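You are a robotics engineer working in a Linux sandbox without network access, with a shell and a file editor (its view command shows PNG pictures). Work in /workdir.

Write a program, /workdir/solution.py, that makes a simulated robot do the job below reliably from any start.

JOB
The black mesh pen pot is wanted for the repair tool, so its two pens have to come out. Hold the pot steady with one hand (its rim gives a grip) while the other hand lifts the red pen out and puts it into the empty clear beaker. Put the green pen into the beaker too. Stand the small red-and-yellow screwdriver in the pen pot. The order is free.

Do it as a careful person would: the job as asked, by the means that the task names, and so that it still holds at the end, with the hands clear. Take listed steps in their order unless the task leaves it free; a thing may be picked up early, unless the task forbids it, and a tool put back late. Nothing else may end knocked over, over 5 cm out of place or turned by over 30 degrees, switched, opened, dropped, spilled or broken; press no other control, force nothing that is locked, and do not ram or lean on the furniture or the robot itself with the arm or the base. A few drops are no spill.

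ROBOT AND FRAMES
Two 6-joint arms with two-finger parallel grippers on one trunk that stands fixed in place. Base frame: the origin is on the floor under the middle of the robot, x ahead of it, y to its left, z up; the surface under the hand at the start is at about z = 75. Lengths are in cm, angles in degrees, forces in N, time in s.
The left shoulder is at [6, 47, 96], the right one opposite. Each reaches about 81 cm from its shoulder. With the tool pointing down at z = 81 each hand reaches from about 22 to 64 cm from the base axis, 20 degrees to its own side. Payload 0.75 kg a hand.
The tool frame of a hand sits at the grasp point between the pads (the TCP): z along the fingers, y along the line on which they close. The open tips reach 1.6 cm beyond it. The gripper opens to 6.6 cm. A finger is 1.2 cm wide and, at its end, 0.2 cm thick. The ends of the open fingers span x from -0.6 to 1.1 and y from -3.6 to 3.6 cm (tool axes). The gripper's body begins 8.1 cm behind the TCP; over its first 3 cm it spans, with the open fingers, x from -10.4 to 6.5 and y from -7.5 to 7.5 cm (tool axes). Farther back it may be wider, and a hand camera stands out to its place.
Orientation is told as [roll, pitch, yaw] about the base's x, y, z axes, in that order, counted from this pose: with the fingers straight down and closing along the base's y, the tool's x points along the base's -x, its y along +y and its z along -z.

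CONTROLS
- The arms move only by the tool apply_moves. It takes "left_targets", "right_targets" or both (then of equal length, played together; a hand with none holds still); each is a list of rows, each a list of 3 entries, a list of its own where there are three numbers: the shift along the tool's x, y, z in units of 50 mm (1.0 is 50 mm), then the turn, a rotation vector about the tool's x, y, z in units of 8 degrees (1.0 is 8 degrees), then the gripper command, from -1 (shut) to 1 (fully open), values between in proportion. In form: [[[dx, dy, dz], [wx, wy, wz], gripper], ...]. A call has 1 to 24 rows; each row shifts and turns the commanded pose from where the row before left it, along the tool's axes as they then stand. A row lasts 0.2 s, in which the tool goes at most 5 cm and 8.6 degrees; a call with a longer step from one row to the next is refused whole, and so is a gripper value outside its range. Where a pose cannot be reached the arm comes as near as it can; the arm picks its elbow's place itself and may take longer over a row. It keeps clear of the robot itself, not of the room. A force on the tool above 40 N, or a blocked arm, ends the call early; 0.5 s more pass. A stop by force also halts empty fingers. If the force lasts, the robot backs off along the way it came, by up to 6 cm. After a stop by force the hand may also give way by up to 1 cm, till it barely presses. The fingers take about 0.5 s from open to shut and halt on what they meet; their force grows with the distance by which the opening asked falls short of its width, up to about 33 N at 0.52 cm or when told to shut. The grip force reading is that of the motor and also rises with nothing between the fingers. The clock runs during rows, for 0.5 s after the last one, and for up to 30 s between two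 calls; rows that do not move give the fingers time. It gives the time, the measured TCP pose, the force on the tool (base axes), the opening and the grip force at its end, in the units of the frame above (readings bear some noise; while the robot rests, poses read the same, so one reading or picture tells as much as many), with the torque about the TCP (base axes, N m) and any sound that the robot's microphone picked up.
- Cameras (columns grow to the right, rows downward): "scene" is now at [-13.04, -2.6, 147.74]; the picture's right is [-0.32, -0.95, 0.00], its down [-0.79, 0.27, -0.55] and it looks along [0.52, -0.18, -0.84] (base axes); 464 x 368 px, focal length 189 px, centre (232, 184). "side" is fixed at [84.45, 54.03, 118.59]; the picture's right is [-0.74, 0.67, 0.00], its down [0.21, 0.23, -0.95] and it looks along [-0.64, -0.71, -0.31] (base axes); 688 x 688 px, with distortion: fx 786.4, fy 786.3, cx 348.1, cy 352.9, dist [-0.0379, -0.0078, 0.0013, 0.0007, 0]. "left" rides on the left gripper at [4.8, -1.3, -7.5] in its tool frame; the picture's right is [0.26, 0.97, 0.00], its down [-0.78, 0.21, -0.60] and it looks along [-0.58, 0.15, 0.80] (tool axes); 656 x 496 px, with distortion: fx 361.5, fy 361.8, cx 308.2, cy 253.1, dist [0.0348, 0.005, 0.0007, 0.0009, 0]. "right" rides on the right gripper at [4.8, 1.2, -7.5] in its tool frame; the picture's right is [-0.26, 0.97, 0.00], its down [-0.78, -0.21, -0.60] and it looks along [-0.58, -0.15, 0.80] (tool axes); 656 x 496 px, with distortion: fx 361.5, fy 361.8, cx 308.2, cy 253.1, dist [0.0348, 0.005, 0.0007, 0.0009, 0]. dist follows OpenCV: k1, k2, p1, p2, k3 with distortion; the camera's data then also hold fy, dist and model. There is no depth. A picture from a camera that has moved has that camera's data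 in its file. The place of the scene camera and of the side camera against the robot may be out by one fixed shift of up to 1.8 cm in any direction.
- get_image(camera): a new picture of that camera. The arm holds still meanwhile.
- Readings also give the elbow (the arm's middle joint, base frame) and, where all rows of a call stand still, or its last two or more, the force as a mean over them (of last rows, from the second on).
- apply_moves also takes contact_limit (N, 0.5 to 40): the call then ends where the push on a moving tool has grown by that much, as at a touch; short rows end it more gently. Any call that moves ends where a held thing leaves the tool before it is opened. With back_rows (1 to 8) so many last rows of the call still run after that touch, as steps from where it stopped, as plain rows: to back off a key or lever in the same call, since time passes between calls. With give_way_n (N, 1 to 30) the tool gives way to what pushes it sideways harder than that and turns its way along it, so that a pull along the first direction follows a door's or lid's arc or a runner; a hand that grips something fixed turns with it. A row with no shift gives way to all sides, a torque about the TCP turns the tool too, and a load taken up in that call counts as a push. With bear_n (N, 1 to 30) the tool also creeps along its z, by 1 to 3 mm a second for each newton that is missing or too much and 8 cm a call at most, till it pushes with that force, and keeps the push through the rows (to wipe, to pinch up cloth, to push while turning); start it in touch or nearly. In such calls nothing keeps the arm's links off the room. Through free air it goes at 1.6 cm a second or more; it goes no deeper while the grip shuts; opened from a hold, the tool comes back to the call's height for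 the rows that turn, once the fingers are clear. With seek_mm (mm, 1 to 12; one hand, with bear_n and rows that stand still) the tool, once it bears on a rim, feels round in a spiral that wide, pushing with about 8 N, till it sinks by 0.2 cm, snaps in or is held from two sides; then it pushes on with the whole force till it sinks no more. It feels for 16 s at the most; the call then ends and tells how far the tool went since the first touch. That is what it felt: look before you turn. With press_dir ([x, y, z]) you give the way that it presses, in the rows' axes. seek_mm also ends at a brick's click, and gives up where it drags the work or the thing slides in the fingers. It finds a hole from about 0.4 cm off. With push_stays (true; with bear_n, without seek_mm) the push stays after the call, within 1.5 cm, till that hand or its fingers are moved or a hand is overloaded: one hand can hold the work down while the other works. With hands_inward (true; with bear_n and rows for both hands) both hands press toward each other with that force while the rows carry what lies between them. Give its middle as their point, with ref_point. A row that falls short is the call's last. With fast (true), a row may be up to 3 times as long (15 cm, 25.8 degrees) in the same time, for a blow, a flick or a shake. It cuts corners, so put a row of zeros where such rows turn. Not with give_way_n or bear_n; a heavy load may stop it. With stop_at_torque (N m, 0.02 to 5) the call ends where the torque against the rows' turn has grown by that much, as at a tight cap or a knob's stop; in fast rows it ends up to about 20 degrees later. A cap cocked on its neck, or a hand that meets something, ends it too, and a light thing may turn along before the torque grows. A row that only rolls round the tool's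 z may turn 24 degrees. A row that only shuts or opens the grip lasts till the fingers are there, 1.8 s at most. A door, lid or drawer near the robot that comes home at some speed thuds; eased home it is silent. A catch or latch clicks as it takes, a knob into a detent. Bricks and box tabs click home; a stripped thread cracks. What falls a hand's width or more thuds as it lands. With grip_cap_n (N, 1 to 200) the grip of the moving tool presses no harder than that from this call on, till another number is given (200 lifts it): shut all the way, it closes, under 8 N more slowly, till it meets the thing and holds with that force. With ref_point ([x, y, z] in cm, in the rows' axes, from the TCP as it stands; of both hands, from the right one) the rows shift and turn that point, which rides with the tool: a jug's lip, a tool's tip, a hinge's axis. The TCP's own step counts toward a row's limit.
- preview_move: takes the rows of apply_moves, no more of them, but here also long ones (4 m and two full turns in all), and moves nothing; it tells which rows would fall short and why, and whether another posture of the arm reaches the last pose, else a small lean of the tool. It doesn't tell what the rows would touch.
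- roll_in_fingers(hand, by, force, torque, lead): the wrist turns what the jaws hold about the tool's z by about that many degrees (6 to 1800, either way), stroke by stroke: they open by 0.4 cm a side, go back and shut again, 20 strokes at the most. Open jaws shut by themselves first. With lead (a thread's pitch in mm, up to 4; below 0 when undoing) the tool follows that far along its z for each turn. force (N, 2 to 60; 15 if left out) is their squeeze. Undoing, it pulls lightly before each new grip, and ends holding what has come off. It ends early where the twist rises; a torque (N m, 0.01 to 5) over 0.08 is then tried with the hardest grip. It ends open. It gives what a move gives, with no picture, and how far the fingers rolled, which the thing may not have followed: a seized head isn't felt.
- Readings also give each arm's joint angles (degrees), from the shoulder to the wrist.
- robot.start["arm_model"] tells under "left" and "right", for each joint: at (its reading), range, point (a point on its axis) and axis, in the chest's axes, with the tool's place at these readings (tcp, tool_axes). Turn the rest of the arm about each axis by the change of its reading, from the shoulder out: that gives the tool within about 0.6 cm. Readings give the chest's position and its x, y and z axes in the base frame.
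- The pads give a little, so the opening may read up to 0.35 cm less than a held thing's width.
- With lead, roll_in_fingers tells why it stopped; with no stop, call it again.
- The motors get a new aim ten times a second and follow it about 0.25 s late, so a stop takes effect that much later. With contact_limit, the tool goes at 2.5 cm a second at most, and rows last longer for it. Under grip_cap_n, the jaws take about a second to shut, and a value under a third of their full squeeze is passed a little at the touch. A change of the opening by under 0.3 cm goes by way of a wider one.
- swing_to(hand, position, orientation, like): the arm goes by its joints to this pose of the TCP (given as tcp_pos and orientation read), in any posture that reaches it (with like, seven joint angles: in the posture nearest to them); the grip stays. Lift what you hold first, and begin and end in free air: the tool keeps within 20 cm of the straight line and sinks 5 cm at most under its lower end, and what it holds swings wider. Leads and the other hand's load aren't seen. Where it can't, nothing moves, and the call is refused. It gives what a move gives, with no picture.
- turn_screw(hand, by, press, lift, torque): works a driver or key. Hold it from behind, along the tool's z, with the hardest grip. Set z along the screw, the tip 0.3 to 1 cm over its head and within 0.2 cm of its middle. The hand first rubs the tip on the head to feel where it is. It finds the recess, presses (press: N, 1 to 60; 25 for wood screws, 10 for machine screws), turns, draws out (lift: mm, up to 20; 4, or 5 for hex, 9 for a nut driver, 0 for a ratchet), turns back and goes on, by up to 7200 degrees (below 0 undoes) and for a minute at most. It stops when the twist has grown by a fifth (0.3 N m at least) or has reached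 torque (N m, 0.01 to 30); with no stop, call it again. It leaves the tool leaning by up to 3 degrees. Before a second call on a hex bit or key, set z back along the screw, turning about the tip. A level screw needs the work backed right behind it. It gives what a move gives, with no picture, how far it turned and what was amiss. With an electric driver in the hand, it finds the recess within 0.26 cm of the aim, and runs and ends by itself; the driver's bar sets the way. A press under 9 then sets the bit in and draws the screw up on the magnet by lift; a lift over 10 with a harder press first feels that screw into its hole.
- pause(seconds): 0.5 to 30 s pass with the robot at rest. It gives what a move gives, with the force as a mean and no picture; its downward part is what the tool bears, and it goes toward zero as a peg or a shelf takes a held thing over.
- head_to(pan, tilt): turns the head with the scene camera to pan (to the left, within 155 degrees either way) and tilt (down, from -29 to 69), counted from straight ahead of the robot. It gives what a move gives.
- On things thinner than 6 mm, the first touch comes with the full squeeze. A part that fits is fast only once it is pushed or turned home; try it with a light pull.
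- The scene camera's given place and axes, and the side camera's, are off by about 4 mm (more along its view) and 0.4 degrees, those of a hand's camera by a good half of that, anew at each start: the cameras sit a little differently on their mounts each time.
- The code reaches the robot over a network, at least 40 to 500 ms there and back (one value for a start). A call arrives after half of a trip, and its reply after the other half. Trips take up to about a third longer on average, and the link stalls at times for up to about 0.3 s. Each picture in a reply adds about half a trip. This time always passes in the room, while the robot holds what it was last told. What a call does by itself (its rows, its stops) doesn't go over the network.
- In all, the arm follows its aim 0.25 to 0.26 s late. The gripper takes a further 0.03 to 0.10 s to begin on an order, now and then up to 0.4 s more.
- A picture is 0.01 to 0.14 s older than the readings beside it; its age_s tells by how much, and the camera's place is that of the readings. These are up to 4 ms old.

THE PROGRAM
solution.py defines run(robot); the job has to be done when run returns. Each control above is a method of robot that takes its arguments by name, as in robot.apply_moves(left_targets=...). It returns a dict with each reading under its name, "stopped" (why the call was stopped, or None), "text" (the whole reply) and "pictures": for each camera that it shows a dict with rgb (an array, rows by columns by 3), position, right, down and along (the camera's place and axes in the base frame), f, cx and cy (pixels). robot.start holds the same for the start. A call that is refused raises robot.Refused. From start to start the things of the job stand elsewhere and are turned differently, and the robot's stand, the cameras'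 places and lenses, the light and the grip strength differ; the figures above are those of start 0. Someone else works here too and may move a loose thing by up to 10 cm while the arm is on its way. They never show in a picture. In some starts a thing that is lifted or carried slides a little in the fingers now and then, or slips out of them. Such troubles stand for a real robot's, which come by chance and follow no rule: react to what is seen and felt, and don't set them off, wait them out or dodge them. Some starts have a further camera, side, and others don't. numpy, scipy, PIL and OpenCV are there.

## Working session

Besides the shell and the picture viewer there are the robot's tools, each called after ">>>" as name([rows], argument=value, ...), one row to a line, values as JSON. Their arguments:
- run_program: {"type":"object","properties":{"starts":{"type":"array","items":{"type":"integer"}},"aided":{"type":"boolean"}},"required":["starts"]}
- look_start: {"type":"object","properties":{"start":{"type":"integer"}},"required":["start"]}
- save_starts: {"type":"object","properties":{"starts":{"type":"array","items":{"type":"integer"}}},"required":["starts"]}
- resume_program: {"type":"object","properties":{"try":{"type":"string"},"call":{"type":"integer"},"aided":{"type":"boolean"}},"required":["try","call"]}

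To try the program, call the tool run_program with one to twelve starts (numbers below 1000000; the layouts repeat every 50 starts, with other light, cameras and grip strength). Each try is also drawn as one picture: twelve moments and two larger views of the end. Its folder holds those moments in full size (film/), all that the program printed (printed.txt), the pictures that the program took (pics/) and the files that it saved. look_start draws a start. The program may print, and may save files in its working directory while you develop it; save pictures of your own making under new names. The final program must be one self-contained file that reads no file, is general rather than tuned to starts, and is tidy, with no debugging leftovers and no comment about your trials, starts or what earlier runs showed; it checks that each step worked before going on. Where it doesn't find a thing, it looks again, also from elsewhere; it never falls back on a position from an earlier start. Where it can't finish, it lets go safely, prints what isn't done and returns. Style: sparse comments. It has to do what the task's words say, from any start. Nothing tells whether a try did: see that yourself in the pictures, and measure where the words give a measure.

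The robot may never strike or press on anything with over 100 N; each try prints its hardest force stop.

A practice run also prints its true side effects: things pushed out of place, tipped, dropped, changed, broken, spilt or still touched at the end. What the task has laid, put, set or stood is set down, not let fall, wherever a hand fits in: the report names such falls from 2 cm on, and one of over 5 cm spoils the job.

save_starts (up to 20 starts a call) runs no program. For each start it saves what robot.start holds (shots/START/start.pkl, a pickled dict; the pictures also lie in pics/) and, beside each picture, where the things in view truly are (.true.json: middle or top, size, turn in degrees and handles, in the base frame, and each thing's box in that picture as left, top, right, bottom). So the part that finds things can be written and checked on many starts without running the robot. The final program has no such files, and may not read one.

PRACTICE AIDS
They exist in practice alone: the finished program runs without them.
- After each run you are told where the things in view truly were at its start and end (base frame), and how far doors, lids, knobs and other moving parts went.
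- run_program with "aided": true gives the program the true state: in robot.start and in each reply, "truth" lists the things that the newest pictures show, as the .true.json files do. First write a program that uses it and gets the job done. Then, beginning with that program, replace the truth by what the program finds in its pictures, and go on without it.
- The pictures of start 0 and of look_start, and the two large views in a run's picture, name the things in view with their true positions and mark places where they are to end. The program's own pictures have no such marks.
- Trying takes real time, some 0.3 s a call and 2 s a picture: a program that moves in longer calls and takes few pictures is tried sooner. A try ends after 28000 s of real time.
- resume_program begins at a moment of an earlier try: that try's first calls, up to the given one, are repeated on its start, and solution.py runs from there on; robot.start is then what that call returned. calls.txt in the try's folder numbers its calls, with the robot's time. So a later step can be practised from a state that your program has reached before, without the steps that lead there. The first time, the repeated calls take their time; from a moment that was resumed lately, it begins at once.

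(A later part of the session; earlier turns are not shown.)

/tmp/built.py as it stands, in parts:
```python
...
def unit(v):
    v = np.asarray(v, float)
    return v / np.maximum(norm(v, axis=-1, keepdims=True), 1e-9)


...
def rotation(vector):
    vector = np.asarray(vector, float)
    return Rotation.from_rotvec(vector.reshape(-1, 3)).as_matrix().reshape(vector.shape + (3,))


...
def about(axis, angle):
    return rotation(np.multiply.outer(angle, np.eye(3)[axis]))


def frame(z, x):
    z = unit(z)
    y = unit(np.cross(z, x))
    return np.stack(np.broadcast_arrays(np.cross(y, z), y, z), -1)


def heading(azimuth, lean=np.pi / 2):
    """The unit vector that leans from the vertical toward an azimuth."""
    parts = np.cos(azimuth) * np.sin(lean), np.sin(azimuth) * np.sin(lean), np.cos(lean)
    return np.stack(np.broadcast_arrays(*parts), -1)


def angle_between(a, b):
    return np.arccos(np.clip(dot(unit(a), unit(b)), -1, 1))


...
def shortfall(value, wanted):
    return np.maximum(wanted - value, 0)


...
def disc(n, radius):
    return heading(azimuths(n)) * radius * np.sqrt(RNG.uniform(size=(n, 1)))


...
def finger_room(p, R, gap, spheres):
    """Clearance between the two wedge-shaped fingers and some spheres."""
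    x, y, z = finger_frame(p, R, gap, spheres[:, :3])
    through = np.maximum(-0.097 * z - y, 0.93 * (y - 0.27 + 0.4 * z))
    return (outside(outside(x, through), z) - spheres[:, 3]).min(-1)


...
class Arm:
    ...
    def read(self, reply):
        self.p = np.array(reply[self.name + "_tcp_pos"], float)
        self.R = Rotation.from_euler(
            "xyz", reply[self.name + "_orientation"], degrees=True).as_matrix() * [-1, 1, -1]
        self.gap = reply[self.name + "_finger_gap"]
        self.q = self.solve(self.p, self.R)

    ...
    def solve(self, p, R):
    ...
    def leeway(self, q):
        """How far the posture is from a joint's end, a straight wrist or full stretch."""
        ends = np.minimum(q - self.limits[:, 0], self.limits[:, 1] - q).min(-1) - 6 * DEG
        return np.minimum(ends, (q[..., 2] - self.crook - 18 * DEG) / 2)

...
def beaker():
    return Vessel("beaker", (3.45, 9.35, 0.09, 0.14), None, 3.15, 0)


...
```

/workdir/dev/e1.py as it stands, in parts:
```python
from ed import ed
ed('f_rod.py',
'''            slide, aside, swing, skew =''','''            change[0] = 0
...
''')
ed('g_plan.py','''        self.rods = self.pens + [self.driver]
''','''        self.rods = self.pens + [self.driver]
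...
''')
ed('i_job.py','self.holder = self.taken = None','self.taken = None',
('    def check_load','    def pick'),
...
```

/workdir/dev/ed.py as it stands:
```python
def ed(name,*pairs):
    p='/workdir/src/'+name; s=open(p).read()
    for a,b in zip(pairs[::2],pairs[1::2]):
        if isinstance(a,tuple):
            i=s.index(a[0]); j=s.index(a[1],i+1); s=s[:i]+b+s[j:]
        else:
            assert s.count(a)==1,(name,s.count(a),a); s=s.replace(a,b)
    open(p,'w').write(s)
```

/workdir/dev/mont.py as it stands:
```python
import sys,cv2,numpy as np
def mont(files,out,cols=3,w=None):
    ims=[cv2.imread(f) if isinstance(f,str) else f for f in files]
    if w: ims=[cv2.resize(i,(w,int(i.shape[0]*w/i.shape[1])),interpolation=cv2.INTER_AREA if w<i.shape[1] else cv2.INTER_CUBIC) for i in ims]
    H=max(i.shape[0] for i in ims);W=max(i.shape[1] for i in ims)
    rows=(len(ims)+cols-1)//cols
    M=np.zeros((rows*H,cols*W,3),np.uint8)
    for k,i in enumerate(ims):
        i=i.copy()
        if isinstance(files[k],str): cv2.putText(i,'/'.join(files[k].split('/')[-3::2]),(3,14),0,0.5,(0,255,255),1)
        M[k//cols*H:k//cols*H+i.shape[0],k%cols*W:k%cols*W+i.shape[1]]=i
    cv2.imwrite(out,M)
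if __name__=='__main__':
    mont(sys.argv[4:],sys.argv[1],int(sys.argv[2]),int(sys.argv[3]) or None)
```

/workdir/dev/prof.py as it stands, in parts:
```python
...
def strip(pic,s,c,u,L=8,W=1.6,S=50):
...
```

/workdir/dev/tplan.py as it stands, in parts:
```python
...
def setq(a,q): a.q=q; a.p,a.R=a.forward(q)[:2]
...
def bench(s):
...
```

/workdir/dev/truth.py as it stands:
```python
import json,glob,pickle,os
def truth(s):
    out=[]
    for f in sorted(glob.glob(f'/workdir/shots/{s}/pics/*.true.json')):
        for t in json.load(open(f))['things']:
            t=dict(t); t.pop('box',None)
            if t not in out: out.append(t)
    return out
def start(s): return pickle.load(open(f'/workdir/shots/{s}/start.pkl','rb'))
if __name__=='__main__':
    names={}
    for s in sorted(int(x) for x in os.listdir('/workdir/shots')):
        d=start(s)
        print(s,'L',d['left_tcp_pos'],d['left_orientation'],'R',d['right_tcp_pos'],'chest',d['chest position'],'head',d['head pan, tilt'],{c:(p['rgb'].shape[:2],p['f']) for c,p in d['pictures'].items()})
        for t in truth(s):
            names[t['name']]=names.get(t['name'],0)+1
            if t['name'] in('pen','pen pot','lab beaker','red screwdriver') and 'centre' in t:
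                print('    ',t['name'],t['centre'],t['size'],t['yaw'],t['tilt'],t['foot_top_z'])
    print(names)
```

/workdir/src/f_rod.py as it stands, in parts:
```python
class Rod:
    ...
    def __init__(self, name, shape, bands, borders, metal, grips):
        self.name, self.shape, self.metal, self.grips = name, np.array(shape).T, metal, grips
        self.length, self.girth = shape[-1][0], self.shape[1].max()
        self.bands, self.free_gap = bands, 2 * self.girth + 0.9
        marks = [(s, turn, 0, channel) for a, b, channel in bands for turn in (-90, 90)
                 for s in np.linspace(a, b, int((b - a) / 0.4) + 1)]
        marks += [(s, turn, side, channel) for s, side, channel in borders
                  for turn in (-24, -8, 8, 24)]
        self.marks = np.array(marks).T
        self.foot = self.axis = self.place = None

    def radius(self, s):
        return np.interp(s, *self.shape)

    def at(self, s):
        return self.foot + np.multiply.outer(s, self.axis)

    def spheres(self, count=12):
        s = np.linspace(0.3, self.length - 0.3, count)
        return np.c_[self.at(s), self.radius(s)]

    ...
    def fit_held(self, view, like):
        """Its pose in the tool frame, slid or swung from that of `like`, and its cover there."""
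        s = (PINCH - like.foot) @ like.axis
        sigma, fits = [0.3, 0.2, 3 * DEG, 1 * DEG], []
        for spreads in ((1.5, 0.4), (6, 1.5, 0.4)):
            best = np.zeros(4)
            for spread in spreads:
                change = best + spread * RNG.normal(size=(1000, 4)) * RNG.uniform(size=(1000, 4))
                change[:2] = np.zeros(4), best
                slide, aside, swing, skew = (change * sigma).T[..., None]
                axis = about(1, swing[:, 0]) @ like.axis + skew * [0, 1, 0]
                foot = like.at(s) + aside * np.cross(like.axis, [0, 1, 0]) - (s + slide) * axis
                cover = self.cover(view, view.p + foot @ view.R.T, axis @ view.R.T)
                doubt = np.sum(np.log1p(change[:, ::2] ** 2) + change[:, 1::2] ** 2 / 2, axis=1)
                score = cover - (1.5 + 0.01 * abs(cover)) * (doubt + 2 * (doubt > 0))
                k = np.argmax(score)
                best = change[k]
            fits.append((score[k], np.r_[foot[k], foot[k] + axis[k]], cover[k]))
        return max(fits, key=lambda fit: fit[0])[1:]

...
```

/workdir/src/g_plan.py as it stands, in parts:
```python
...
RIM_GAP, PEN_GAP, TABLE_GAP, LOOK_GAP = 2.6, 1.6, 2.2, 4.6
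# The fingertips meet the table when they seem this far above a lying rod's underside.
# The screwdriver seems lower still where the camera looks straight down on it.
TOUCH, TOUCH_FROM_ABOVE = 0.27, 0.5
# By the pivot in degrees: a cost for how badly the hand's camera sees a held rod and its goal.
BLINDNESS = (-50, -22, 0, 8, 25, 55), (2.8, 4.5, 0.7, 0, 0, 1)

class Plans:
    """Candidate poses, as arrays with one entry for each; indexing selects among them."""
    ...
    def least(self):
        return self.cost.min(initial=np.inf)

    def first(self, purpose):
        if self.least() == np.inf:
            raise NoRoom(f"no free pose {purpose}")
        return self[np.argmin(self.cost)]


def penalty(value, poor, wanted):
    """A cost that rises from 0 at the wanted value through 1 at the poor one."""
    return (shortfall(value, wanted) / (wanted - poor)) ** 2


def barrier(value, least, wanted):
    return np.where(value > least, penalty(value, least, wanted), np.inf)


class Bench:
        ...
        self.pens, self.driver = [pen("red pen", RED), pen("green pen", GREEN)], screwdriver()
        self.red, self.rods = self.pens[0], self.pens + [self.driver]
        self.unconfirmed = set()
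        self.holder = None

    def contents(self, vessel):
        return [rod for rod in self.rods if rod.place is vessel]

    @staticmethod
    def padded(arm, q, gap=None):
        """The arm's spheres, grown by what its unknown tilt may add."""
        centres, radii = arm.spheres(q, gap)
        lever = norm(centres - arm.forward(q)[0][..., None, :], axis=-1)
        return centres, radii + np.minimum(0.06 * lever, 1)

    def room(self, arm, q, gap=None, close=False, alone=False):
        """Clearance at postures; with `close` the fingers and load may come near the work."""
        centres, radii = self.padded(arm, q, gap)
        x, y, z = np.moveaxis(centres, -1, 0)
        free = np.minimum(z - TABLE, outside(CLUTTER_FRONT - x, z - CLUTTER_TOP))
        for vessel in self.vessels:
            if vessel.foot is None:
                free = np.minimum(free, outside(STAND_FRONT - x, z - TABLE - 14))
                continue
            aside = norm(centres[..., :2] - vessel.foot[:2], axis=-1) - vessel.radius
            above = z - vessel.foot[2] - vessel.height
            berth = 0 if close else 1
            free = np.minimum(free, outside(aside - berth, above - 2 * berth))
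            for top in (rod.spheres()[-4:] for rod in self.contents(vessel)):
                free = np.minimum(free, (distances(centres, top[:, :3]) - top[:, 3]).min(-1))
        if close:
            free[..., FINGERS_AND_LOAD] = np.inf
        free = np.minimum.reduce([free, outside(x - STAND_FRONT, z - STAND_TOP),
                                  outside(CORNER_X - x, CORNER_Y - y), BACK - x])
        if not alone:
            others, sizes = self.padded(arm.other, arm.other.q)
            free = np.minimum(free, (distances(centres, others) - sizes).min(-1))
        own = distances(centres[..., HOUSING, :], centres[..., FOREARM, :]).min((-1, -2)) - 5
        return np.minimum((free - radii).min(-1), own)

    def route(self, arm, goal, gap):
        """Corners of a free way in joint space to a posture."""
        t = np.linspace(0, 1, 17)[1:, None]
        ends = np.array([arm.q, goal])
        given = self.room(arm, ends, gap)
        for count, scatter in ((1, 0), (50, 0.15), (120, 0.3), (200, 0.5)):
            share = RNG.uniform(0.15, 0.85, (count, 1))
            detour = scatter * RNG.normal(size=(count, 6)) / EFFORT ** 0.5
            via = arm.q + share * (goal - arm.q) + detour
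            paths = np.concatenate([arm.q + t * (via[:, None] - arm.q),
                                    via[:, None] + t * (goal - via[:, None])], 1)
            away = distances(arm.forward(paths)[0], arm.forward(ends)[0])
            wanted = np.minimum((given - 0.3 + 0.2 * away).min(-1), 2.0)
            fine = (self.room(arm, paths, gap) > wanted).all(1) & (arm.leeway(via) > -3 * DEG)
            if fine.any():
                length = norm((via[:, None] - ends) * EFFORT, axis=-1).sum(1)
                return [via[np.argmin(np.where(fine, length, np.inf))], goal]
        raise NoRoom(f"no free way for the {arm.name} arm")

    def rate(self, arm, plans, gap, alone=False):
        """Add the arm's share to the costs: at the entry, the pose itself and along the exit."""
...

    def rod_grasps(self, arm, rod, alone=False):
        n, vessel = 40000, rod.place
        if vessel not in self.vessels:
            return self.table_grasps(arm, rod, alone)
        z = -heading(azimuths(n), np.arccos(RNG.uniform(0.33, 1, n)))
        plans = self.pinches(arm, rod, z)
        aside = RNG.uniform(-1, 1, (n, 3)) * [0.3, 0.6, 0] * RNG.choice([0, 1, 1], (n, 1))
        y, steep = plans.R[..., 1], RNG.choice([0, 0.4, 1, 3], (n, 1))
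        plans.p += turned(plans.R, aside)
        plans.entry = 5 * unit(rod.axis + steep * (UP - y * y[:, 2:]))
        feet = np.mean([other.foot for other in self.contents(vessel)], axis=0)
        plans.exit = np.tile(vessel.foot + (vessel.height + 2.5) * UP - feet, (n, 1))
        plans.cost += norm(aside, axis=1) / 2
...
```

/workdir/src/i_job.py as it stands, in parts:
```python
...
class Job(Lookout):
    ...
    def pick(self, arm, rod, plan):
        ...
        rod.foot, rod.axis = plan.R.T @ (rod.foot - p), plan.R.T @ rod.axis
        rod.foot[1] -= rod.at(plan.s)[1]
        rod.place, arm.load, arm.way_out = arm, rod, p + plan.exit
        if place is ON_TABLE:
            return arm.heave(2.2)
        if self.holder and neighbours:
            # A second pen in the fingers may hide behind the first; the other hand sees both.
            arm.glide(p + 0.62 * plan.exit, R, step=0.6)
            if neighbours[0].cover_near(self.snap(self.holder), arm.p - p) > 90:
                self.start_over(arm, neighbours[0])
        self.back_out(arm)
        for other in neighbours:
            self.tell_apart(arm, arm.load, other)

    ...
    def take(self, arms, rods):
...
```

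```bash
cd /workdir/runs; cat > ../dev/tablepicks.py <<'E'
import sys,glob,re
for d in sorted(sum([glob.glob(f'/workdir/runs/{a}_start*') for a in sys.argv[1:]],[])):
    try: L=open(d+'/trace.txt').read().split('\n')
    except: continue
    for i,l in enumerate(L):
        if 'sink_onto' in l:
            name=[x for x in L[:i] if ' pick ' in x][-1].split()[3][:5]
            out=[];z=None;fit=None;nh=0
            for m in L[i+1:]:
                if ' pick ' in m or 'close_in' in m: break
                if ' q ' in m and not out: fit=m
                if 'heave' in m and not out: z=m.split('[')[1].split(']')[0].split()[2]; nh+=1
                if 'grip' in m: out.append(m.split('gap')[1].strip())
                if 'Setback' in m: out.append(m[m.index('Setback')+8:][:70]); break
                if 'held screw' in m: out.append(m.split('cover')[1])
            print(d.split('/')[-1],name,'pv',l.split('pivot')[1].strip(),'z',z,nh,out)
E
python ../dev/tablepicks.py 058 066; cat ../dev/x_pick.py
```

```text
058_start104 screw pv 67 z 77.18 6 ['1.2 3.3', '1.11 29.5']
058_start19 screw pv 66 z 77.53 7 ['1.23 3.8', '1.12 31.1']
058_start21 screw pv 66 z 76.93 4 ['1.2 4.1', '1.11 33.0']
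058_start211 screw pv -68 z 77.03 7 ['1.21 4.7', '1.14 25.2']
058_start262 screw pv 66 z 77.22 6 ['1.19 4.8', '1.09 31.9']
058_start40 screw pv 63 z 76.93 6 ['1.19 4.7', '1.09 33.3']
066_start350 screw pv 66 z 77.52 7 ['1.19 4.2', '1.09 32.9', ' 265 s 9.9 pv 66', ' 262 s 9.9 pv 66']
066_start351 screw pv 65 z 77.2 15 ['1.22 5.0', '1.15 21.8', ' 254 s 9.3 pv 66', ' 251 s 9.3 pv 66']
066_start352 screw pv -68 z 77.61 5 ['1.21 4.4', '1.14 21.3', ' 115 s 9.4 pv -68', ' the right arm stopped: stopped in row 13 (right hand): the held thing']
066_start352 screw pv 105 z 77.15 5 ['1.11 3.3', ' the right arm stopped: stopped in row 3 (right hand): the held thing ']
066_start352 screw pv 101 z 77.18 6 ['1.24 2.5', '1.16 19.5', ' the right arm stopped: stopped in row 7 (right hand): the held thing ']
066_start352 screw pv 105 z 77.4 5 ['1.1 4.4', ' the right arm stopped: stopped in row 3 (right hand): the held thing ']
066_start352 screw pv 104 z 77.07 4 ['1.29 2.9', '1.2 20.5', ' the right arm stopped: stopped in row 7 (right hand): the held thing ']
066_start353 screw pv -68 z 77.2 5 ['1.24 4.0', '1.14 32.8', ' 124 s 9.0 pv -68', ' 129 s 9.1 pv -68']
066_start354 screw pv 65 z 77.01 7 ['1.22 5.4', '1.13 23.9', ' 264 s 9.6 pv 65', ' 245 s 9.6 pv 65']
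066_start357 screw pv 65 z 77.23 7 ['1.22 3.8', '1.12 32.9', ' 262 s 9.7 pv 65', ' 252 s 9.7 pv 65']
066_start362 screw pv 65 z 76.99 7 ['1.21 4.9', '1.12 23.7', ' 260 s 9.6 pv 65', ' 254 s 9.5 pv 65']
066_start368 screw pv 65 z 77.18 5 ['1.2 5.3', '1.12 25.3', ' 260 s 9.7 pv 64', ' 255 s 9.7 pv 64']
066_start373 screw pv -66 z 77.03 9 ['1.23 4.4', '1.12 33.4', ' 116 s 9.4 pv -67', ' 121 s 9.4 pv -67']
066_start384 red pv 82 z 76.83 5 ['0.91 6.4', '0.84 32.7']
066_start384 screw pv 64 z 76.85 5 ['1.23 3.8', '1.12 33.0', ' 255 s 10.0 pv 68', ' 247 s 10.0 pv 68']
def run(robot):
    j=Job(robot); arm,rod=j.right,j.driver
    j.tune(arm)
    def things(T): return T['things'] if isinstance(T,dict) and 'things' in T else T if isinstance(T,list) else [x for w in T.values() for x in w]
    for v,n in zip(j.vessels,('pen pot','beaker')):
        x=[x for x in things(robot.start['truth']) if n in x['name']][0]
        v.foot=np.r_[(x.get('centre') or x['top'])[:2],75.]
    j.find_rod([arm],rod); j.rest(j.left)
    so=j.sink_onto; lo=arm.lower; H=[]
    def lower(*a,**k): H.append(lo(*a,**k)); return H[-1]
    arm.lower=lower; prev={}
    now={}
    def sd(): return np.r_[now['swivel cap']['centre'][:2],now['red screwdriver']['yaw']]
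    def moved(cams=('right',)):
        out=[]
        for cam in cams:
            for x in things(robot._r.get_image(camera=cam)['truth']):
                now[x['name']]=x
                if any(w in x['name'] for w in('trigg','dome','button','frame','pin')) and 'centre' in x:
                    v=np.r_[x['centre'],x['yaw'],x['tilt']]; k=x['name'],round(x['size'][0],1); d=v-prev.get(k,v); prev[k]=v
                    if (norm(d[:3])>.15 or abs(d[3:]).max()>2) and norm(d[:3])<4: out.append('%s %.1f/%d/%d'%(x['name'].split()[-1][:4],norm(d[:3]),d[3],d[4]))
        return out
    hv=arm.heave
    def sink(*a):
        H.clear(); so(*a); m0=moved(); c=sd(); lat=(arm.p-a[1].p)@[-.485,.875,0]
        def heave(h):
            arm.heave=hv; g=arm.gap; e=arm.p[2]-a[1].p[2]; m=moved(); d=sd()-c; hv(h); m2=moved()
            print('pv%.0f'%(a[1].pivot/DEG),*['%.2f'%h for h in H],'e%.2f lat%.2f g%.2f cap%+.2f y%+d'%(e,lat,g,d[:2]@[-.485,.875],d[2]),*m0,'|',*m,'|',*m2)
        arm.heave=heave
    j.sink_onto=sink; moved()
    for k in range(3):
        try: j.pick(arm,rod,j.transfers(arm,rod,j.pot,True).first('x')); break
        except Trouble as t: print(t); j.back_out(arm)
    j.back_out(arm)
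```

```bash
cd /workdir/runs/066_start352; ls ovl | tr '\n' ' '; python ../../dev/mont.py /tmp/m.png 3 520 ovl/159.jpg ovl/168.jpg ovl/188.jpg ovl/202.jpg ovl/220.jpg ovl/305.jpg
```

```text
003.jpg 005.jpg 007.jpg 009.jpg 012.jpg 015.jpg 017.jpg 019.jpg 028.jpg 032.jpg 034.jpg 037.jpg 045.jpg 047.jpg 049.jpg 051.jpg 053.jpg 057.jpg 064.jpg 066.jpg 068.jpg 072.jpg 084.jpg 088.jpg 091.jpg 093.jpg 095.jpg 105.jpg 107.jpg 112.jpg 119.jpg 121.jpg 123.jpg 125.jpg 128.jpg 140.jpg 143.jpg 145.jpg 147.jpg 149.jpg 151.jpg 153.jpg 155.jpg 159.jpg 168.jpg 170.jpg 172.jpg 174.jpg 176.jpg 180.jpg 182.jpg 184.jpg 188.jpg 190.jpg 192.jpg 194.jpg 196.jpg 198.jpg 202.jpg 211.jpg 213.jpg 215.jpg 217.jpg 220.jpg 230.jpg 232.jpg 234.jpg 237.jpg 240.jpg 242.jpg 244.jpg 247.jpg 249.jpg 251.jpg 253.jpg 255.jpg 257.jpg 259.jpg 262.jpg 271.jpg 273.jpg 275.jpg 277.jpg 281.jpg 289.jpg 291.jpg 293.jpg 295.jpg 298.jpg 300.jpg 302.jpg 305.jpg 307.jpg 
```

View /tmp/m.png

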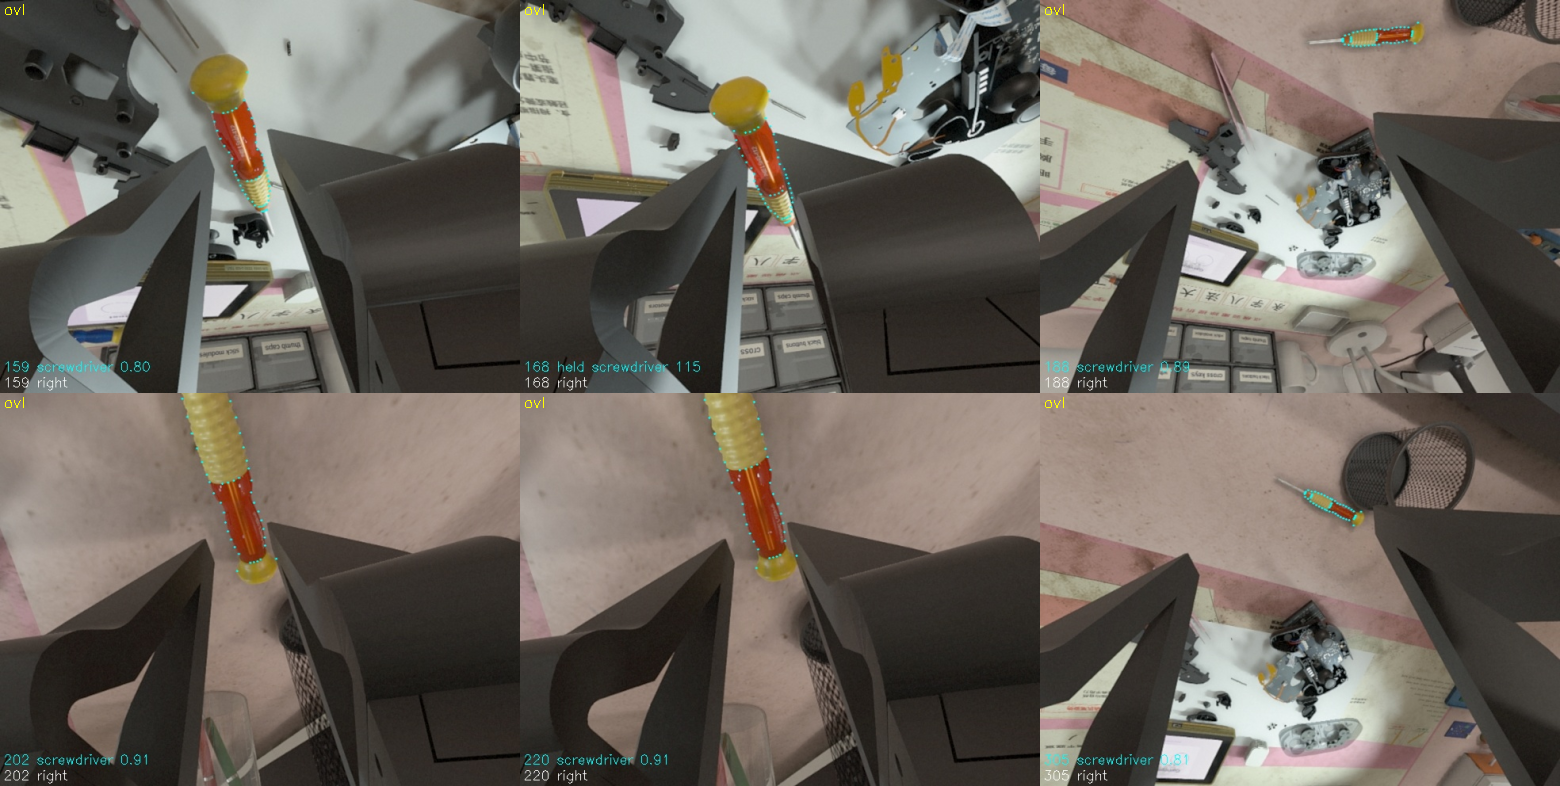

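```bash
cd /workdir/runs; f(){ echo "== $1"; awk -v a=$2 -v b=$3 '$1>=a && $1<=b' 066_start$1/trace.txt | grep -v "glide\|track\| q " | cut -c1-150; }; f 373 20 75; f 354 41 92; f 368 30 54; f 384 66 87; awk '$1>=66 && $1<=73' 066_start373/trace.txt | cut -c1-150
```

```text
== 373
29       grip left 0 gap 0.49 13.6
29 look_into right pen pot 
31 pick right red pen cost 9.0 s 12.2 pivot 20
32 close_in right cost 9.0 s 12.2 pivot 20  
46       grip right 0 gap 0.84 33.3
48 PRINT near g lifted 76
50     held red pen cover 102 s 12.0 pv 17
50     held green pen cover 0 s 12.3 pv -20
50 stand right
51     held red pen cover 103 s 11.9 pv 17
54     held red pen cover 85 s 11.9 pv 16
54 PRINT Setback: no free pose over the beaker.
54 release_pot
55       grip left 2.6 gap 2.59 0.1
56 stand right
59     held red pen cover 88 s 11.9 pv 16
62     held red pen cover 59 s 12.2 pv 15
65 close_in right cost 10.9  
66     held red pen cover 78 s 12.2 pv 15
68     held red pen cover 77 s 12.2 pv 15
72   [call 72 apply_moves stopped in row 3 (right hand): the force on the tool passed its limit at 40 N (the readings are from after the stop); the co
72 PRINT Setback: the right arm stopped: stopped in row 3 (right hand): the force on the tool passed its limit at 40 N (the readings are from after th
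73 stand right
74     held red pen cover 77 s 12.2 pv 15
== 354
41 look_into right pen pot 
43 pick right red pen cost 7.7 s 12.0 pivot 13
44 close_in right cost 7.7 s 12.0 pivot 13  
57       grip right 0 gap 0.78 24.5
59 PRINT near g lifted 14
61     held red pen cover 94 s 11.9 pv 13
61     held green pen cover 32 s 16.0 pv 10
76       grip right 1.9 gap 1.88 0.1
76 PRINT Setback: the green pen came along with the red pen.
77 look_into right pen pot 
79 pick right green pen cost 3.0 s 12.2 pivot 14
80 close_in right cost 3.0 s 12.2 pivot 14  
90       grip right 0 gap 0.78 24.1
92 PRINT near r lifted 5
== 368
31 pick left red pen cost 8.3 s 12.0 pivot 24
32 close_in left cost 8.3 s 12.0 pivot 24  
48       grip left 0 gap 0.8 25.0
50 PRINT near g lifted 0
52     held red pen cover 53 s 14.4 pv 19
52     held green pen cover 0 s 16.0 pv 28
52 stand left
53 PRINT Setback: the red pen is not in the fingers.
53 look_into left pen pot 
== 384
66 look_into left beaker 
68 look_into left pen pot 
70 pick left red pen cost 6.8 s 12.1 pivot -47
73 close_in left cost 6.8 s 12.1 pivot -47  
78       grip left 1.6 gap 1.61 0.1
84       grip left 0 gap 0.73 32.9
85 stand left
86 PRINT Setback: the red pen is not in the fingers.
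86 release_pot
87       grip right 2.6 gap 2.62 0.1
66     held red pen cover 78 s 12.2 pv 15
66     beaker  q [0.73] of 52 [32.2  23.14 74.68] d [-0.15 -0.   -0.3 ] tilt [1.  0.5 0.1]
67       glide right [29.15 17.11 99.29] err [ 0.29 -0.15  0.07] F [-9.0, -30.4, -7.0] gap 0.77
68     held red pen cover 77 s 12.2 pv 15
68     beaker  q [0.78] of 48 [32.22 23.19 74.63] d [ 0.02  0.04 -0.21] tilt [ 1.1  0.7 -0.1]
69       glide right [29.17 17.15 99.23] err [0.07 0.17 0.07] F [3.0, 8.1, 5.1] gap 0.77
70       glide right [30.06 19.29 90.64] err [-0.23 -0.04  0.18] F [-4.4, -16.4, 1.2] gap 0.77
71       glide right [30.06 19.29 90.64] err [-0.3   0.07 -0.26] F [-9.6, -26.4, -2.9] gap 0.77
72   [call 72 apply_moves stopped in row 3 (right hand): the force on the tool passed its limit at 40 N (the readings are from after the stop); the co
72 PRINT Setback: the right arm stopped: stopped in row 3 (right hand): the force on the tool passed its limit at 40 N (the readings are from after th
73       glide right [29.17 17.15 99.23] err [ 0.06 -0.14 -0.82] F [0.1, -1.4, -8.4] gap 0.77
73 stand right
```

```bash
cd /workdir/runs; cat > ../dev/pengaps2.py <<'E'
import sys,glob,re
rows=[]
for d in sorted(glob.glob('/workdir/runs/0[3-9]*_start*')):
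    try: L=open(d+'/trace.txt').read().split('\n')
    except: continue
    for i,l in enumerate(L):
        if ' pick ' in l and 'pen' in l and 'close_in' in ''.join(L[i+1:i+3]):
            name=l.split()[3]; g=None; gs=[]; ss=[]; end=''
            for m in L[i+1:]:
                if ' pick ' in m: break
                if g is None:
                    if 'Setback' in m: break
                    if re.search(r'grip \w+ 0 gap',m): g,F=map(float,m.split('gap')[1].split()); side=m.split()[2]
                    continue
                if 'glide '+side in m: gs.append(float(m.split('gap')[1]))
                if 'held '+name in m: ss.append(float(m.split(' s ')[1].split()[0]))
                if 'Setback' in m and ('fingers' in m or 'left the tool' in m or 'along' in m): end='SLIP' if 'left the tool' in m else m.split('Setback:')[1][-22:]; break
                if 'grip '+side in m: end='ok'; break
            if g and g>.13: rows.append((g,F,d.split('/')[-1],l.split(' s ')[1],gs[-1:] ,ss[:1]+ss[-1:],end))
rows.sort()
for r in rows:
    if r[0]<0.77 or r[-1] not in('ok',''): print(*r)
import numpy as np
print(np.histogram([r[0] for r in rows],[0,.6,.7,.745,.765,.785,.805,.825,.85,.9,2]))
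E
python ../dev/pengaps2.py
```

```text
0.27 32.2 038_start104 12.1 pivot -11 [0.24] [12.3, 12.3] ok
0.41 33.4 039_start74 12.2 pivot 10 [0.41] [12.1, 12.3] ok
0.63 33.0 066_start350 12.2 pivot 13 [] [] SLIP
0.65 23.7 066_start362 12.2 pivot 17 [0.62] [12.6, 12.9] ok
0.66 28.0 065_start323 12.1 pivot -70 [0.66] [12.5, 12.5] 
0.66 28.3 060_start323 12.1 pivot -68 [0.66] [12.4, 12.4] 
0.67 32.6 030_start56 12.1 pivot 10 [0.67] [12.3, 12.3] ok
0.68 33.0 038_start108 12.1 pivot 15 [0.68] [11.9, 12.0] ok
0.7 25.0 066_start368 12.2 pivot -59 [0.5] [12.5, 12.6] ok
0.7 26.5 064_start346 12.1 pivot 11 [0.7] [12.5, 12.5] 
0.72 25.3 066_start368 12.2 pivot 10 [0.72] [12.1, 12.1] ok
0.72 32.4 065_start312 12.2 pivot 15 [0.32] [14.7, 14.7] 
0.72 33.0 038_start113 12.2 pivot 17 [0.67] [12.1, 12.1] ok
0.72 33.2 030_start79 12.2 pivot 16 [0.72] [12.1, 12.1] ok
0.73 22.1 066_start352 12.2 pivot 7 [0.67] [12.2, 12.3] ok
0.73 32.9 066_start384 12.1 pivot -47 [0.03] [] is not in the fingers.
0.73 33.3 030_start71 12.1 pivot 26 [0.73] [12.2, 12.1] ok
0.73 33.3 039_start120 12.2 pivot 14 [0.71] [11.9, 11.9] ok
0.73 33.3 064_start311 12.2 pivot 23 [0.73] [11.9, 11.9] 
0.73 33.5 065_start334 12.2 pivot 30 [0.73] [11.9, 11.9] 
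0.74 22.5 066_start352 12.2 pivot 13 [0.72] [12.1, 12.1] ok
0.74 25.9 038_start106 12.2 pivot 15 [0.78] [12.3, 12.2] ok
0.74 26.1 038_start106 12.1 pivot 9 [0.74] [12.2, 12.2] ok
0.74 33.3 066_start353 12.1 pivot 21 [0.74] [12.0, 12.0] ok
0.74 33.5 064_start327 12.2 pivot 20 [0.74] [13.0, 13.0] 
0.75 26.5 038_start107 11.8 pivot 25 [0.78] [10.7, 10.7] ok
0.75 30.2 039_start129 12.1 pivot 10 [0.73] [11.8, 12.0] ok
0.75 30.4 039_start129 11.9 pivot 16 [0.75] [11.9, 11.9] ok
0.75 33.0 032_start104 12.2 pivot 18 [0.78] [11.9, 11.7] ok
0.75 33.1 032_start104 12.1 pivot 17 [0.75] [11.9, 11.7] ok
0.75 33.1 038_start113 12.2 pivot 26 [0.78] [12.2, 12.0] ok
0.75 33.2 030_start77 12.1 pivot 21 [0.75] [] SLIP
0.76 28.0 064_start323 12.1 pivot -63 [0.73] [12.3, 12.3] 
0.76 31.7 030_start80 12.1 pivot 22 [0.76] [12.4, 12.4] ok
0.76 32.8 066_start350 12.2 pivot 18 [0.56] [12.4, 13.1] ok
0.76 33.0 060_start312 12.2 pivot 15 [0.76] [12.6, 12.6] 
0.76 33.0 066_start357 12.0 pivot 20 [0.76] [11.1, 11.1] ok
0.76 33.2 060_start300 12.2 pivot 15 [0.76] [12.5, 12.5] 
0.78 24.0 066_start354 12.0 pivot -45 [] [] SLIP
0.78 24.0 066_start362 12.2 pivot 14 [] [] SLIP
0.79 21.6 066_start352 12.1 pivot 15 [] [] SLIP
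0.8 25.0 066_start368 12.0 pivot 24 [0.04] [14.4, 14.4] is not in the fingers.
(array([ 2,  6, 17, 13, 28, 14,  4,  1,  0,  1]), array([0.   , 0.6  , 0.7  , 0.745, 0.765, 0.785, 0.805, 0.825, 0.85 ,
       0.9  , 2.   ]))
```

```bash
cd /workdir; sed -n 1,30p src/a_base.py; grep -n "def spheres" -A6 src/e_vessel.py; grep -n "^def pen_pot" -A22 src/e_vessel.py; ls dev shots | tr '\n' ' '
```

```text
"""Move two pens from the mesh pot to the beaker, then stand the screwdriver in the pot.

Lengths are in cm and angles in radians. The arms' readings are only roughly true, so every
grasp and every placing is aimed by fitting a model of the thing to the hand camera's picture.
"""
from copy import copy

import cv2
import numpy as np
from numpy.linalg import norm
from scipy.linalg import block_diag
from scipy.spatial.transform import Rotation

DEG = np.pi / 180
UP = np.array([0.0, 0.0, 1.0])
TABLE = 75.0
STAND_FRONT, STAND_TOP = 17.0, 83.5
CLUTTER_FRONT, CLUTTER_TOP = 38.0, 78.7
# Tall things stand along the back of the bench and in its far left corner.
BACK, CORNER_X, CORNER_Y = 76.0, 60.0, 25.0
FULL_GAP = 6.6
RNG = np.random.default_rng(0)


class Trouble(Exception):
    """A step did not work out."""


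class NoRoom(Trouble):
    """No free pose, way or view was found."""
9:    def spheres(self):
10-        radius = (self.radius - self.bore) / 2
11-        ring = (self.bore + radius) * heading(np.arange(60) * 6 * DEG)
12-        return np.c_[self.foot + ring + (self.height - radius) * UP, np.full(60, radius)]
13-
14-    def outline(self, view, x):
15-        """Edge pixels for the foot's place x[:3] and the hand's tilt x[3:]."""
80:def pen_pot():
81-    return Vessel("pen pot", (3.85, 9.45, 0.14, 0.35), (3.88, 0.53, 0.12, 0.53), 3.63, WIRE)
82-
83-
84-def beaker():
85-    return Vessel("beaker", (3.45, 9.35, 0.09, 0.14), None, 3.15, 0)
dev: __pycache__ all.sh build.py chi.py collect.py data.py dims.py e1.py ed.py final_a.py final_b.py final_c.py fing.py fr2.py fric.py geo.py gripshift.py heaves.py k0.py lastlook.py lib0.py m1.png m2.png m3.png map.pkl mapb.py mont.py moved.py ovl.py pengaps.py pengaps2.py picof.py pnp.py pregrip.py prof.py prof2.py rp.py rtouch.py sol_dev.py sol_pen.py sol_pic.py sol_pick.py sumr.py t1.py t2.py t3.py t_depth.py t_depth2.py t_depth3.py t_j.py t_lat.py t_lean.py t_onset.py t_pd.py t_tilt.py tablepicks.py tcal.py tcol.py th2.py th3.py th4.py th5.py thard.py theld.py thold.py tly.py tly2.py tplan.py trod.py truth.py tsd.py tsh.py tshape.py tstand.py wrap.py x_ease.py x_ease2.py x_ease3.py x_margin.py x_p0.py x_p1.py x_p2.py x_p3.py x_p4.py x_p5.py x_pen.py x_ph.py x_pick.py x_steps.py x_steps2.py x_touch.py  shots: 0 1 10 11 12 13 14 15 16 17 18 19 2 20 21 211 22 23 24 25 26 262 27 28 29 3 30 31 32 33 34 35 36 37 38 39 4 40 5 6 7 8 9 
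```

```bash
cd /workdir; cat dev/tplan.py | head -20; sed -n 31,98p src/a_base.py | grep -A3 "^def " | grep -v '^--' | grep -v '^$' | head -60
```

```text
from data import *
from truth import start,truth
import os
g=wrap.load(sorted(glob.glob('/workdir/src/[a-g]_*.py'))); globals().update(g)
import time
TOUCHING=int(os.environ.get('T',0))
def setq(a,q): a.q=q; a.p,a.R=a.forward(q)[:2]
def touch(B):
    a,b=B.pens; m=(a.at(11.2)+b.at(11.2))/2; d=unit(a.at(11.2)-b.at(11.2)); o=unit((m-B.pot.foot)*[1,1,0]); m=m+o*(3.12-norm((m-B.pot.foot)[:2]))
    a.axis=unit(m+.46*d-a.foot); b.axis=unit(m-.46*d-b.foot)
def bench(s):
    st=start(s); T=truth(s); B=Bench(types.SimpleNamespace(start=st))
    for a in(B.left,B.right): calibrate(a,st['pictures'][a.name])
    for v,n in((B.pot,'pen pot'),(B.beaker,'lab beaker')): v.foot=np.r_[true(T,n)[0]['centre'][:2],75]
    pens=true(T,'pen'); a=ax(pens[0]); pens.sort(key=lambda t:np.cross(a,t['centre'])[2])
    for r,t in zip(B.pens,pens): r.axis=ax(t); r.foot=t['centre']-7.1*r.axis; r.place=B.pot
    t=true(T,'red screwdriver')[0]; r=B.driver; r.axis=ax(t); r.foot=t['centre']-5.1*r.axis; r.place='table'
    if TOUCHING==2: touch(B)
    return B
def take(a,r,pl):
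def unit(v):
    v = np.asarray(v, float)
    return v / np.maximum(norm(v, axis=-1, keepdims=True), 1e-9)
def dot(a, b):
    return np.sum(a * b, axis=-1)
def turned(R, v):
    return np.einsum("...ij,...j->...i", R, v)
def inverse(R):
    return np.swapaxes(R, -1, -2)
def rotation(vector):
    vector = np.asarray(vector, float)
    return Rotation.from_rotvec(vector.reshape(-1, 3)).as_matrix().reshape(vector.shape + (3,))
def rotvec(R):
    return Rotation.from_matrix(R).as_rotvec()
def about(axis, angle):
    return rotation(np.multiply.outer(angle, np.eye(3)[axis]))
def frame(z, x):
    z = unit(z)
    y = unit(np.cross(z, x))
    return np.stack(np.broadcast_arrays(np.cross(y, z), y, z), -1)
def heading(azimuth, lean=np.pi / 2):
    """The unit vector that leans from the vertical toward an azimuth."""
    parts = np.cos(azimuth) * np.sin(lean), np.sin(azimuth) * np.sin(lean), np.cos(lean)
    return np.stack(np.broadcast_arrays(*parts), -1)
def angle_between(a, b):
    return np.arccos(np.clip(dot(unit(a), unit(b)), -1, 1))
def outside(a, b):
    """Signed distance from the corner region a < 0, b < 0."""
    return np.hypot(np.maximum(a, 0), np.maximum(b, 0)) + np.minimum(np.maximum(a, b), 0)
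def shortfall(value, wanted):
    return np.maximum(wanted - value, 0)
def distances(a, b):
    square = dot(a, a)[..., :, None] + dot(b, b)[..., None, :] - 2 * a @ inverse(b)
    return np.sqrt(np.maximum(square, 0))
def azimuths(n):
    return RNG.uniform(0, 2 * np.pi, n)
def disc(n, radius):
    return heading(azimuths(n)) * radius * np.sqrt(RNG.uniform(size=(n, 1)))
```

```bash
cd /workdir/dev; python - <<'E'
from ed import ed
ed('g_plan.py',
("# The fingertips meet the table","# By the pivot in degrees"),
'''# The fingertips meet the table when they seem this far above a lying rod's underside.
# The screwdriver seems lower still at the pivots at which the camera looks straight down on it.
TOUCH = 0.27
DRIVER_TOUCH = (-68, 45, 70, 105), (TOUCH, 0.5, 0.5, TOUCH)
''',
("    @staticmethod\n    def pinches","    def rod_grasps"),
'''    @staticmethod
    def pinches(arm, rod, z, by_head=True):
        """Pinches across a rod; `pivot` is the angle from the tool's z to the rod's foot."""
        closing = np.cross(z, rod.axis) * RNG.choice([-1, 1], (len(z), 1))
        s = RNG.uniform(rod.grips[0] if by_head else rod.lowest_grip, rod.grips[1], len(z))
        R = frame(z, np.cross(closing, z))
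        p = rod.at(s) - R @ PINCH
        pivot = np.arctan2(-R[..., 0] @ rod.axis, -z @ rod.axis)
        cost = (barrier(-angle_between(z, -UP), -72 * DEG, -30 * DEG)
                + barrier(arm.leeway(arm.solve(p, R)), 0, DEG))
        if by_head:
            cost += (3 * barrier(-abs(pivot), -105 * DEG, -45 * DEG)
                     + np.interp(pivot / DEG, *BLINDNESS) + 0.5 * shortfall(-s, -10.5))
        return Plans(p=p, R=R, s=s, pivot=pivot, cost=cost)

    def table_grasps(self, arm, rod, exits, by_head=True):
        n, across = len(exits), unit(np.cross(UP, rod.axis))
        z = -UP @ rotation(RNG.uniform(-50, 50, (n, 1)) * DEG * across)
        plans = self.pinches(arm, rod, z, by_head)
        lowest = (plans.p + plans.R @ TIP)[:, 2] - 0.5 * abs(plans.R[:, 2, 0])
        touch = np.interp(plans.pivot / DEG, *DRIVER_TOUCH) if rod is self.driver else TOUCH
        under = rod.at(plans.s)[:, 2] - rod.radius(plans.s) + touch
        plans.p += z * ((under - lowest) / z[:, 2])[:, None]
        plans.entry, plans.exit = 5 * unit(UP - z), exits
        walls = np.vstack([vessel.spheres()[::2] - [0, 0, depth, 0]
                           for vessel in self.vessels for depth in (3, 5, 7, 9)])
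        way = plans.p + np.linspace(0, 1, 4)[:, None, None] * exits
        plans.cost += 6 * barrier(finger_room(way, plans.R, TABLE_GAP, walls).min(0), -0.4, 1.2)
        return plans

    def pulls(self, arm, rod):
        """Grasps anywhere on a lying rod, with exits that take its head to open ground."""
        plans = self.table_grasps(arm, rod, disc(6000, 12) + 2 * UP, by_head=False)
        body = rod.at(np.linspace(0, rod.length, 8))
        way = body + np.linspace(0, 1, 7)[:, None, None, None] * plans.exit[:, None]
        clear = np.min([way[..., 0] - STAND_FRONT] + [
            norm((way - vessel.foot)[..., :2], axis=-1) - vessel.radius for vessel in self.vessels], 0)
        plans.cost += (barrier((clear - np.minimum(clear[0], 1.5)).min((0, 2)), -0.4, 0)
                       + 3 * barrier(clear[-1, :, -2], 3.5, 7.5)
                       + penalty(CLUTTER_FRONT - way[-1, ..., 0].max(1), -2, 0))
        return self.rate(arm, plans, TABLE_GAP, True)

''',
"""            return self.table_grasps(arm, rod, alone)
""","""            plans = self.table_grasps(arm, rod, np.tile(7 * UP, (1000, 1)))
            return self.rate(arm, plans, TABLE_GAP, alone)
""")
ed('f_rod.py',"""        self.bands, self.free_gap = bands, 2 * self.girth + 0.9
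""","""        self.bands, self.free_gap = bands, 2 * self.girth + 0.9
        self.lowest_grip = min(s for s, radius in shape if radius > 0.4) + 1
""",
"""                axis = about(1, swing[:, 0])""","""                slide = np.minimum(slide, self.length - s)
                axis = about(1, swing[:, 0])""")
ed('i_job.py',"arm.p - p) > 90:","arm.p - p) > 125:")
E
cat > tpull.py <<'E'
exec(open('tplan.py').read().split('def take(')[0])
rng=np.random.default_rng(1); rows=[]
for s in range(0,40,2):
    B=bench(s)
    for a in (B.left,B.right):
        w=-20*np.sign(a.shoulder[1]); setq(a,np.array([w,-8,88,0,92,w])*DEG)
    for k in range(5):
        r=B.pens[0] if k<3 else B.driver
        for x in B.rods: x.place='table'
        while 1:
            c=B.pot.foot+rng.uniform(-.1,1.1)*(B.beaker.foot-B.pot.foot)*(r is not B.driver)+rng.normal(0,6,3)*[1,1,0]+.5*UP
            r.axis=heading(rng.uniform(0,6.3)); r.foot=c-r.length/2*r.axis; P=r.at(np.linspace(0,r.length,30))
            if P[:,0].min()>17.5 and P[:,0].max()<42 and all(norm((P-v.foot)[:,:2],axis=1).min()>v.radius+.45 for v in B.vessels): break
        n=min(B.rod_grasps(a,r,True).least() for a in (B.left,B.right)); p=after=np.nan
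        if n>14:
            t=time.time(); pl=min((B.pulls(a,r) for a in (B.left,B.right)),key=lambda x:x.least()); p=pl.least()
            hd=min(norm((r.at(r.grips[1])-v.foot)[:2])-v.radius for v in B.vessels); c0=c[:2].round()
            if p<np.inf:
                pl=pl.first(''); r.foot=r.foot+pl.exit*[1,1,0]; after=min(B.rod_grasps(a,r,True).least() for a in (B.left,B.right))
            print(s,r.name[:3],c0,'az%.0f'%np.degrees(np.arctan2(r.axis[1],r.axis[0])),'hd %.1f'%hd,'n %.1f pull %.1f after %.1f'%(n,p,after),*(['s %.1f pv %.0f'%(pl.s,pl.pivot/DEG),pl.exit[:2].round()] if p<np.inf else []),'%.1fs'%(time.time()-t))
        rows.append((n,p,after))
R=np.array(rows); print(np.histogram(np.minimum(R[:,0],99),[0,5,8,11,14,20,98,100]))
E
python tpull.py
```

```text
0 red [28.  2.] az95 hd 3.0 n inf pull 4.1 after inf s 1.5 pv 129 [ 4. -5.] 1.1s
0 red [30. 15.] az-13 hd 1.0 n inf pull 0.5 after 1.6 s 4.1 pv 96 [-0. 10.] 1.1s
0 scr [31. -4.] az-147 hd 1.7 n inf pull 2.1 after 7.1 s 5.8 pv 108 [ 3. -3.] 0.9s
2 red [26.  8.] az-68 hd 2.1 n inf pull 4.8 after inf s 1.9 pv 85 [-2. -2.] 1.1s
2 red [ 22. -10.] az113 hd 3.0 n inf pull 1.5 after 6.6 s 2.0 pv 129 [  2. -11.] 1.0s
4 scr [ 20. -11.] az-72 hd 5.9 n inf pull inf after nan 1.0s
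4 scr [ 23. -13.] az95 hd 1.5 n inf pull inf after nan 0.8s
6 red [30.  2.] az-161 hd 1.5 n inf pull 1.0 after inf s 2.0 pv 99 [-0. -6.] 1.2s
8 red [24.  2.] az-31 hd 1.8 n inf pull inf after nan 1.1s
10 red [22.  8.] az94 hd 0.7 n inf pull inf after nan 1.0s
10 red [25.  5.] az152 hd 2.8 n inf pull inf after nan 0.9s
10 scr [27.  1.] az-160 hd 1.2 n inf pull inf after nan 0.8s
12 red [ 27. -18.] az151 hd 3.8 n inf pull 0.2 after 3.1 s 1.2 pv -113 [  2. -11.] 1.2s
14 red [ 20. -15.] az-101 hd 4.8 n inf pull inf after nan 1.0s
16 scr [ 26. -19.] az57 hd 1.7 n inf pull 1.3 after 1.7 s 6.2 pv 99 [ 8. -7.] 1.1s
18 scr [ 21. -12.] az-80 hd 5.0 n inf pull inf after nan 0.9s
18 scr [ 28. -13.] az-164 hd 2.1 n inf pull inf after nan 0.8s
20 red [20.  2.] az101 hd 1.2 n inf pull inf after nan 0.8s
20 scr [ 20. -28.] az-74 hd 11.6 n inf pull inf after nan 1.0s
22 scr [27. -2.] az-33 hd 1.8 n inf pull 1.2 after 3.5 s 8.3 pv 114 [-1. -8.] 1.2s
24 scr [27. -1.] az-52 hd 2.7 n inf pull inf after nan 1.0s
26 red [23. -8.] az-112 hd 6.7 n inf pull 0.8 after 4.4 s 1.6 pv 135 [3. 6.] 1.1s
30 scr [19. -4.] az-83 hd 3.6 n inf pull inf after nan 0.9s
30 scr [20. -1.] az81 hd 3.9 n inf pull inf after nan 0.8s
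32 scr [20. -3.] az-88 hd 12.5 n inf pull inf after nan 1.0s
34 red [20.  5.] az109 hd 4.3 n inf pull inf after nan 0.9s
34 scr [18. -2.] az-91 hd 5.8 n inf pull inf after nan 0.8s
36 red [20.  1.] az-75 hd 8.3 n inf pull inf after nan 0.7s
36 red [22. -5.] az-120 hd 4.8 n inf pull 3.6 after 3.8 s 2.5 pv -83 [9. 3.] 1.1s
36 scr [ 26. -27.] az169 hd 5.8 n inf pull 0.3 after 3.4 s 6.0 pv -112 [ 5. -9.] 1.0s
36 scr [ 28. -21.] az-137 hd 3.7 n inf pull inf after nan 1.0s
38 red [19. 30.] az-89 hd 9.4 n inf pull inf after nan 1.1s
38 scr [29. 17.] az-173 hd 6.8 n inf pull 2.1 after inf s 5.5 pv 94 [-1.  0.] 1.2s
(array([53,  9,  3,  2,  0,  0, 33]), array([  0,   5,   8,  11,  14,  20,  98, 100]))
```

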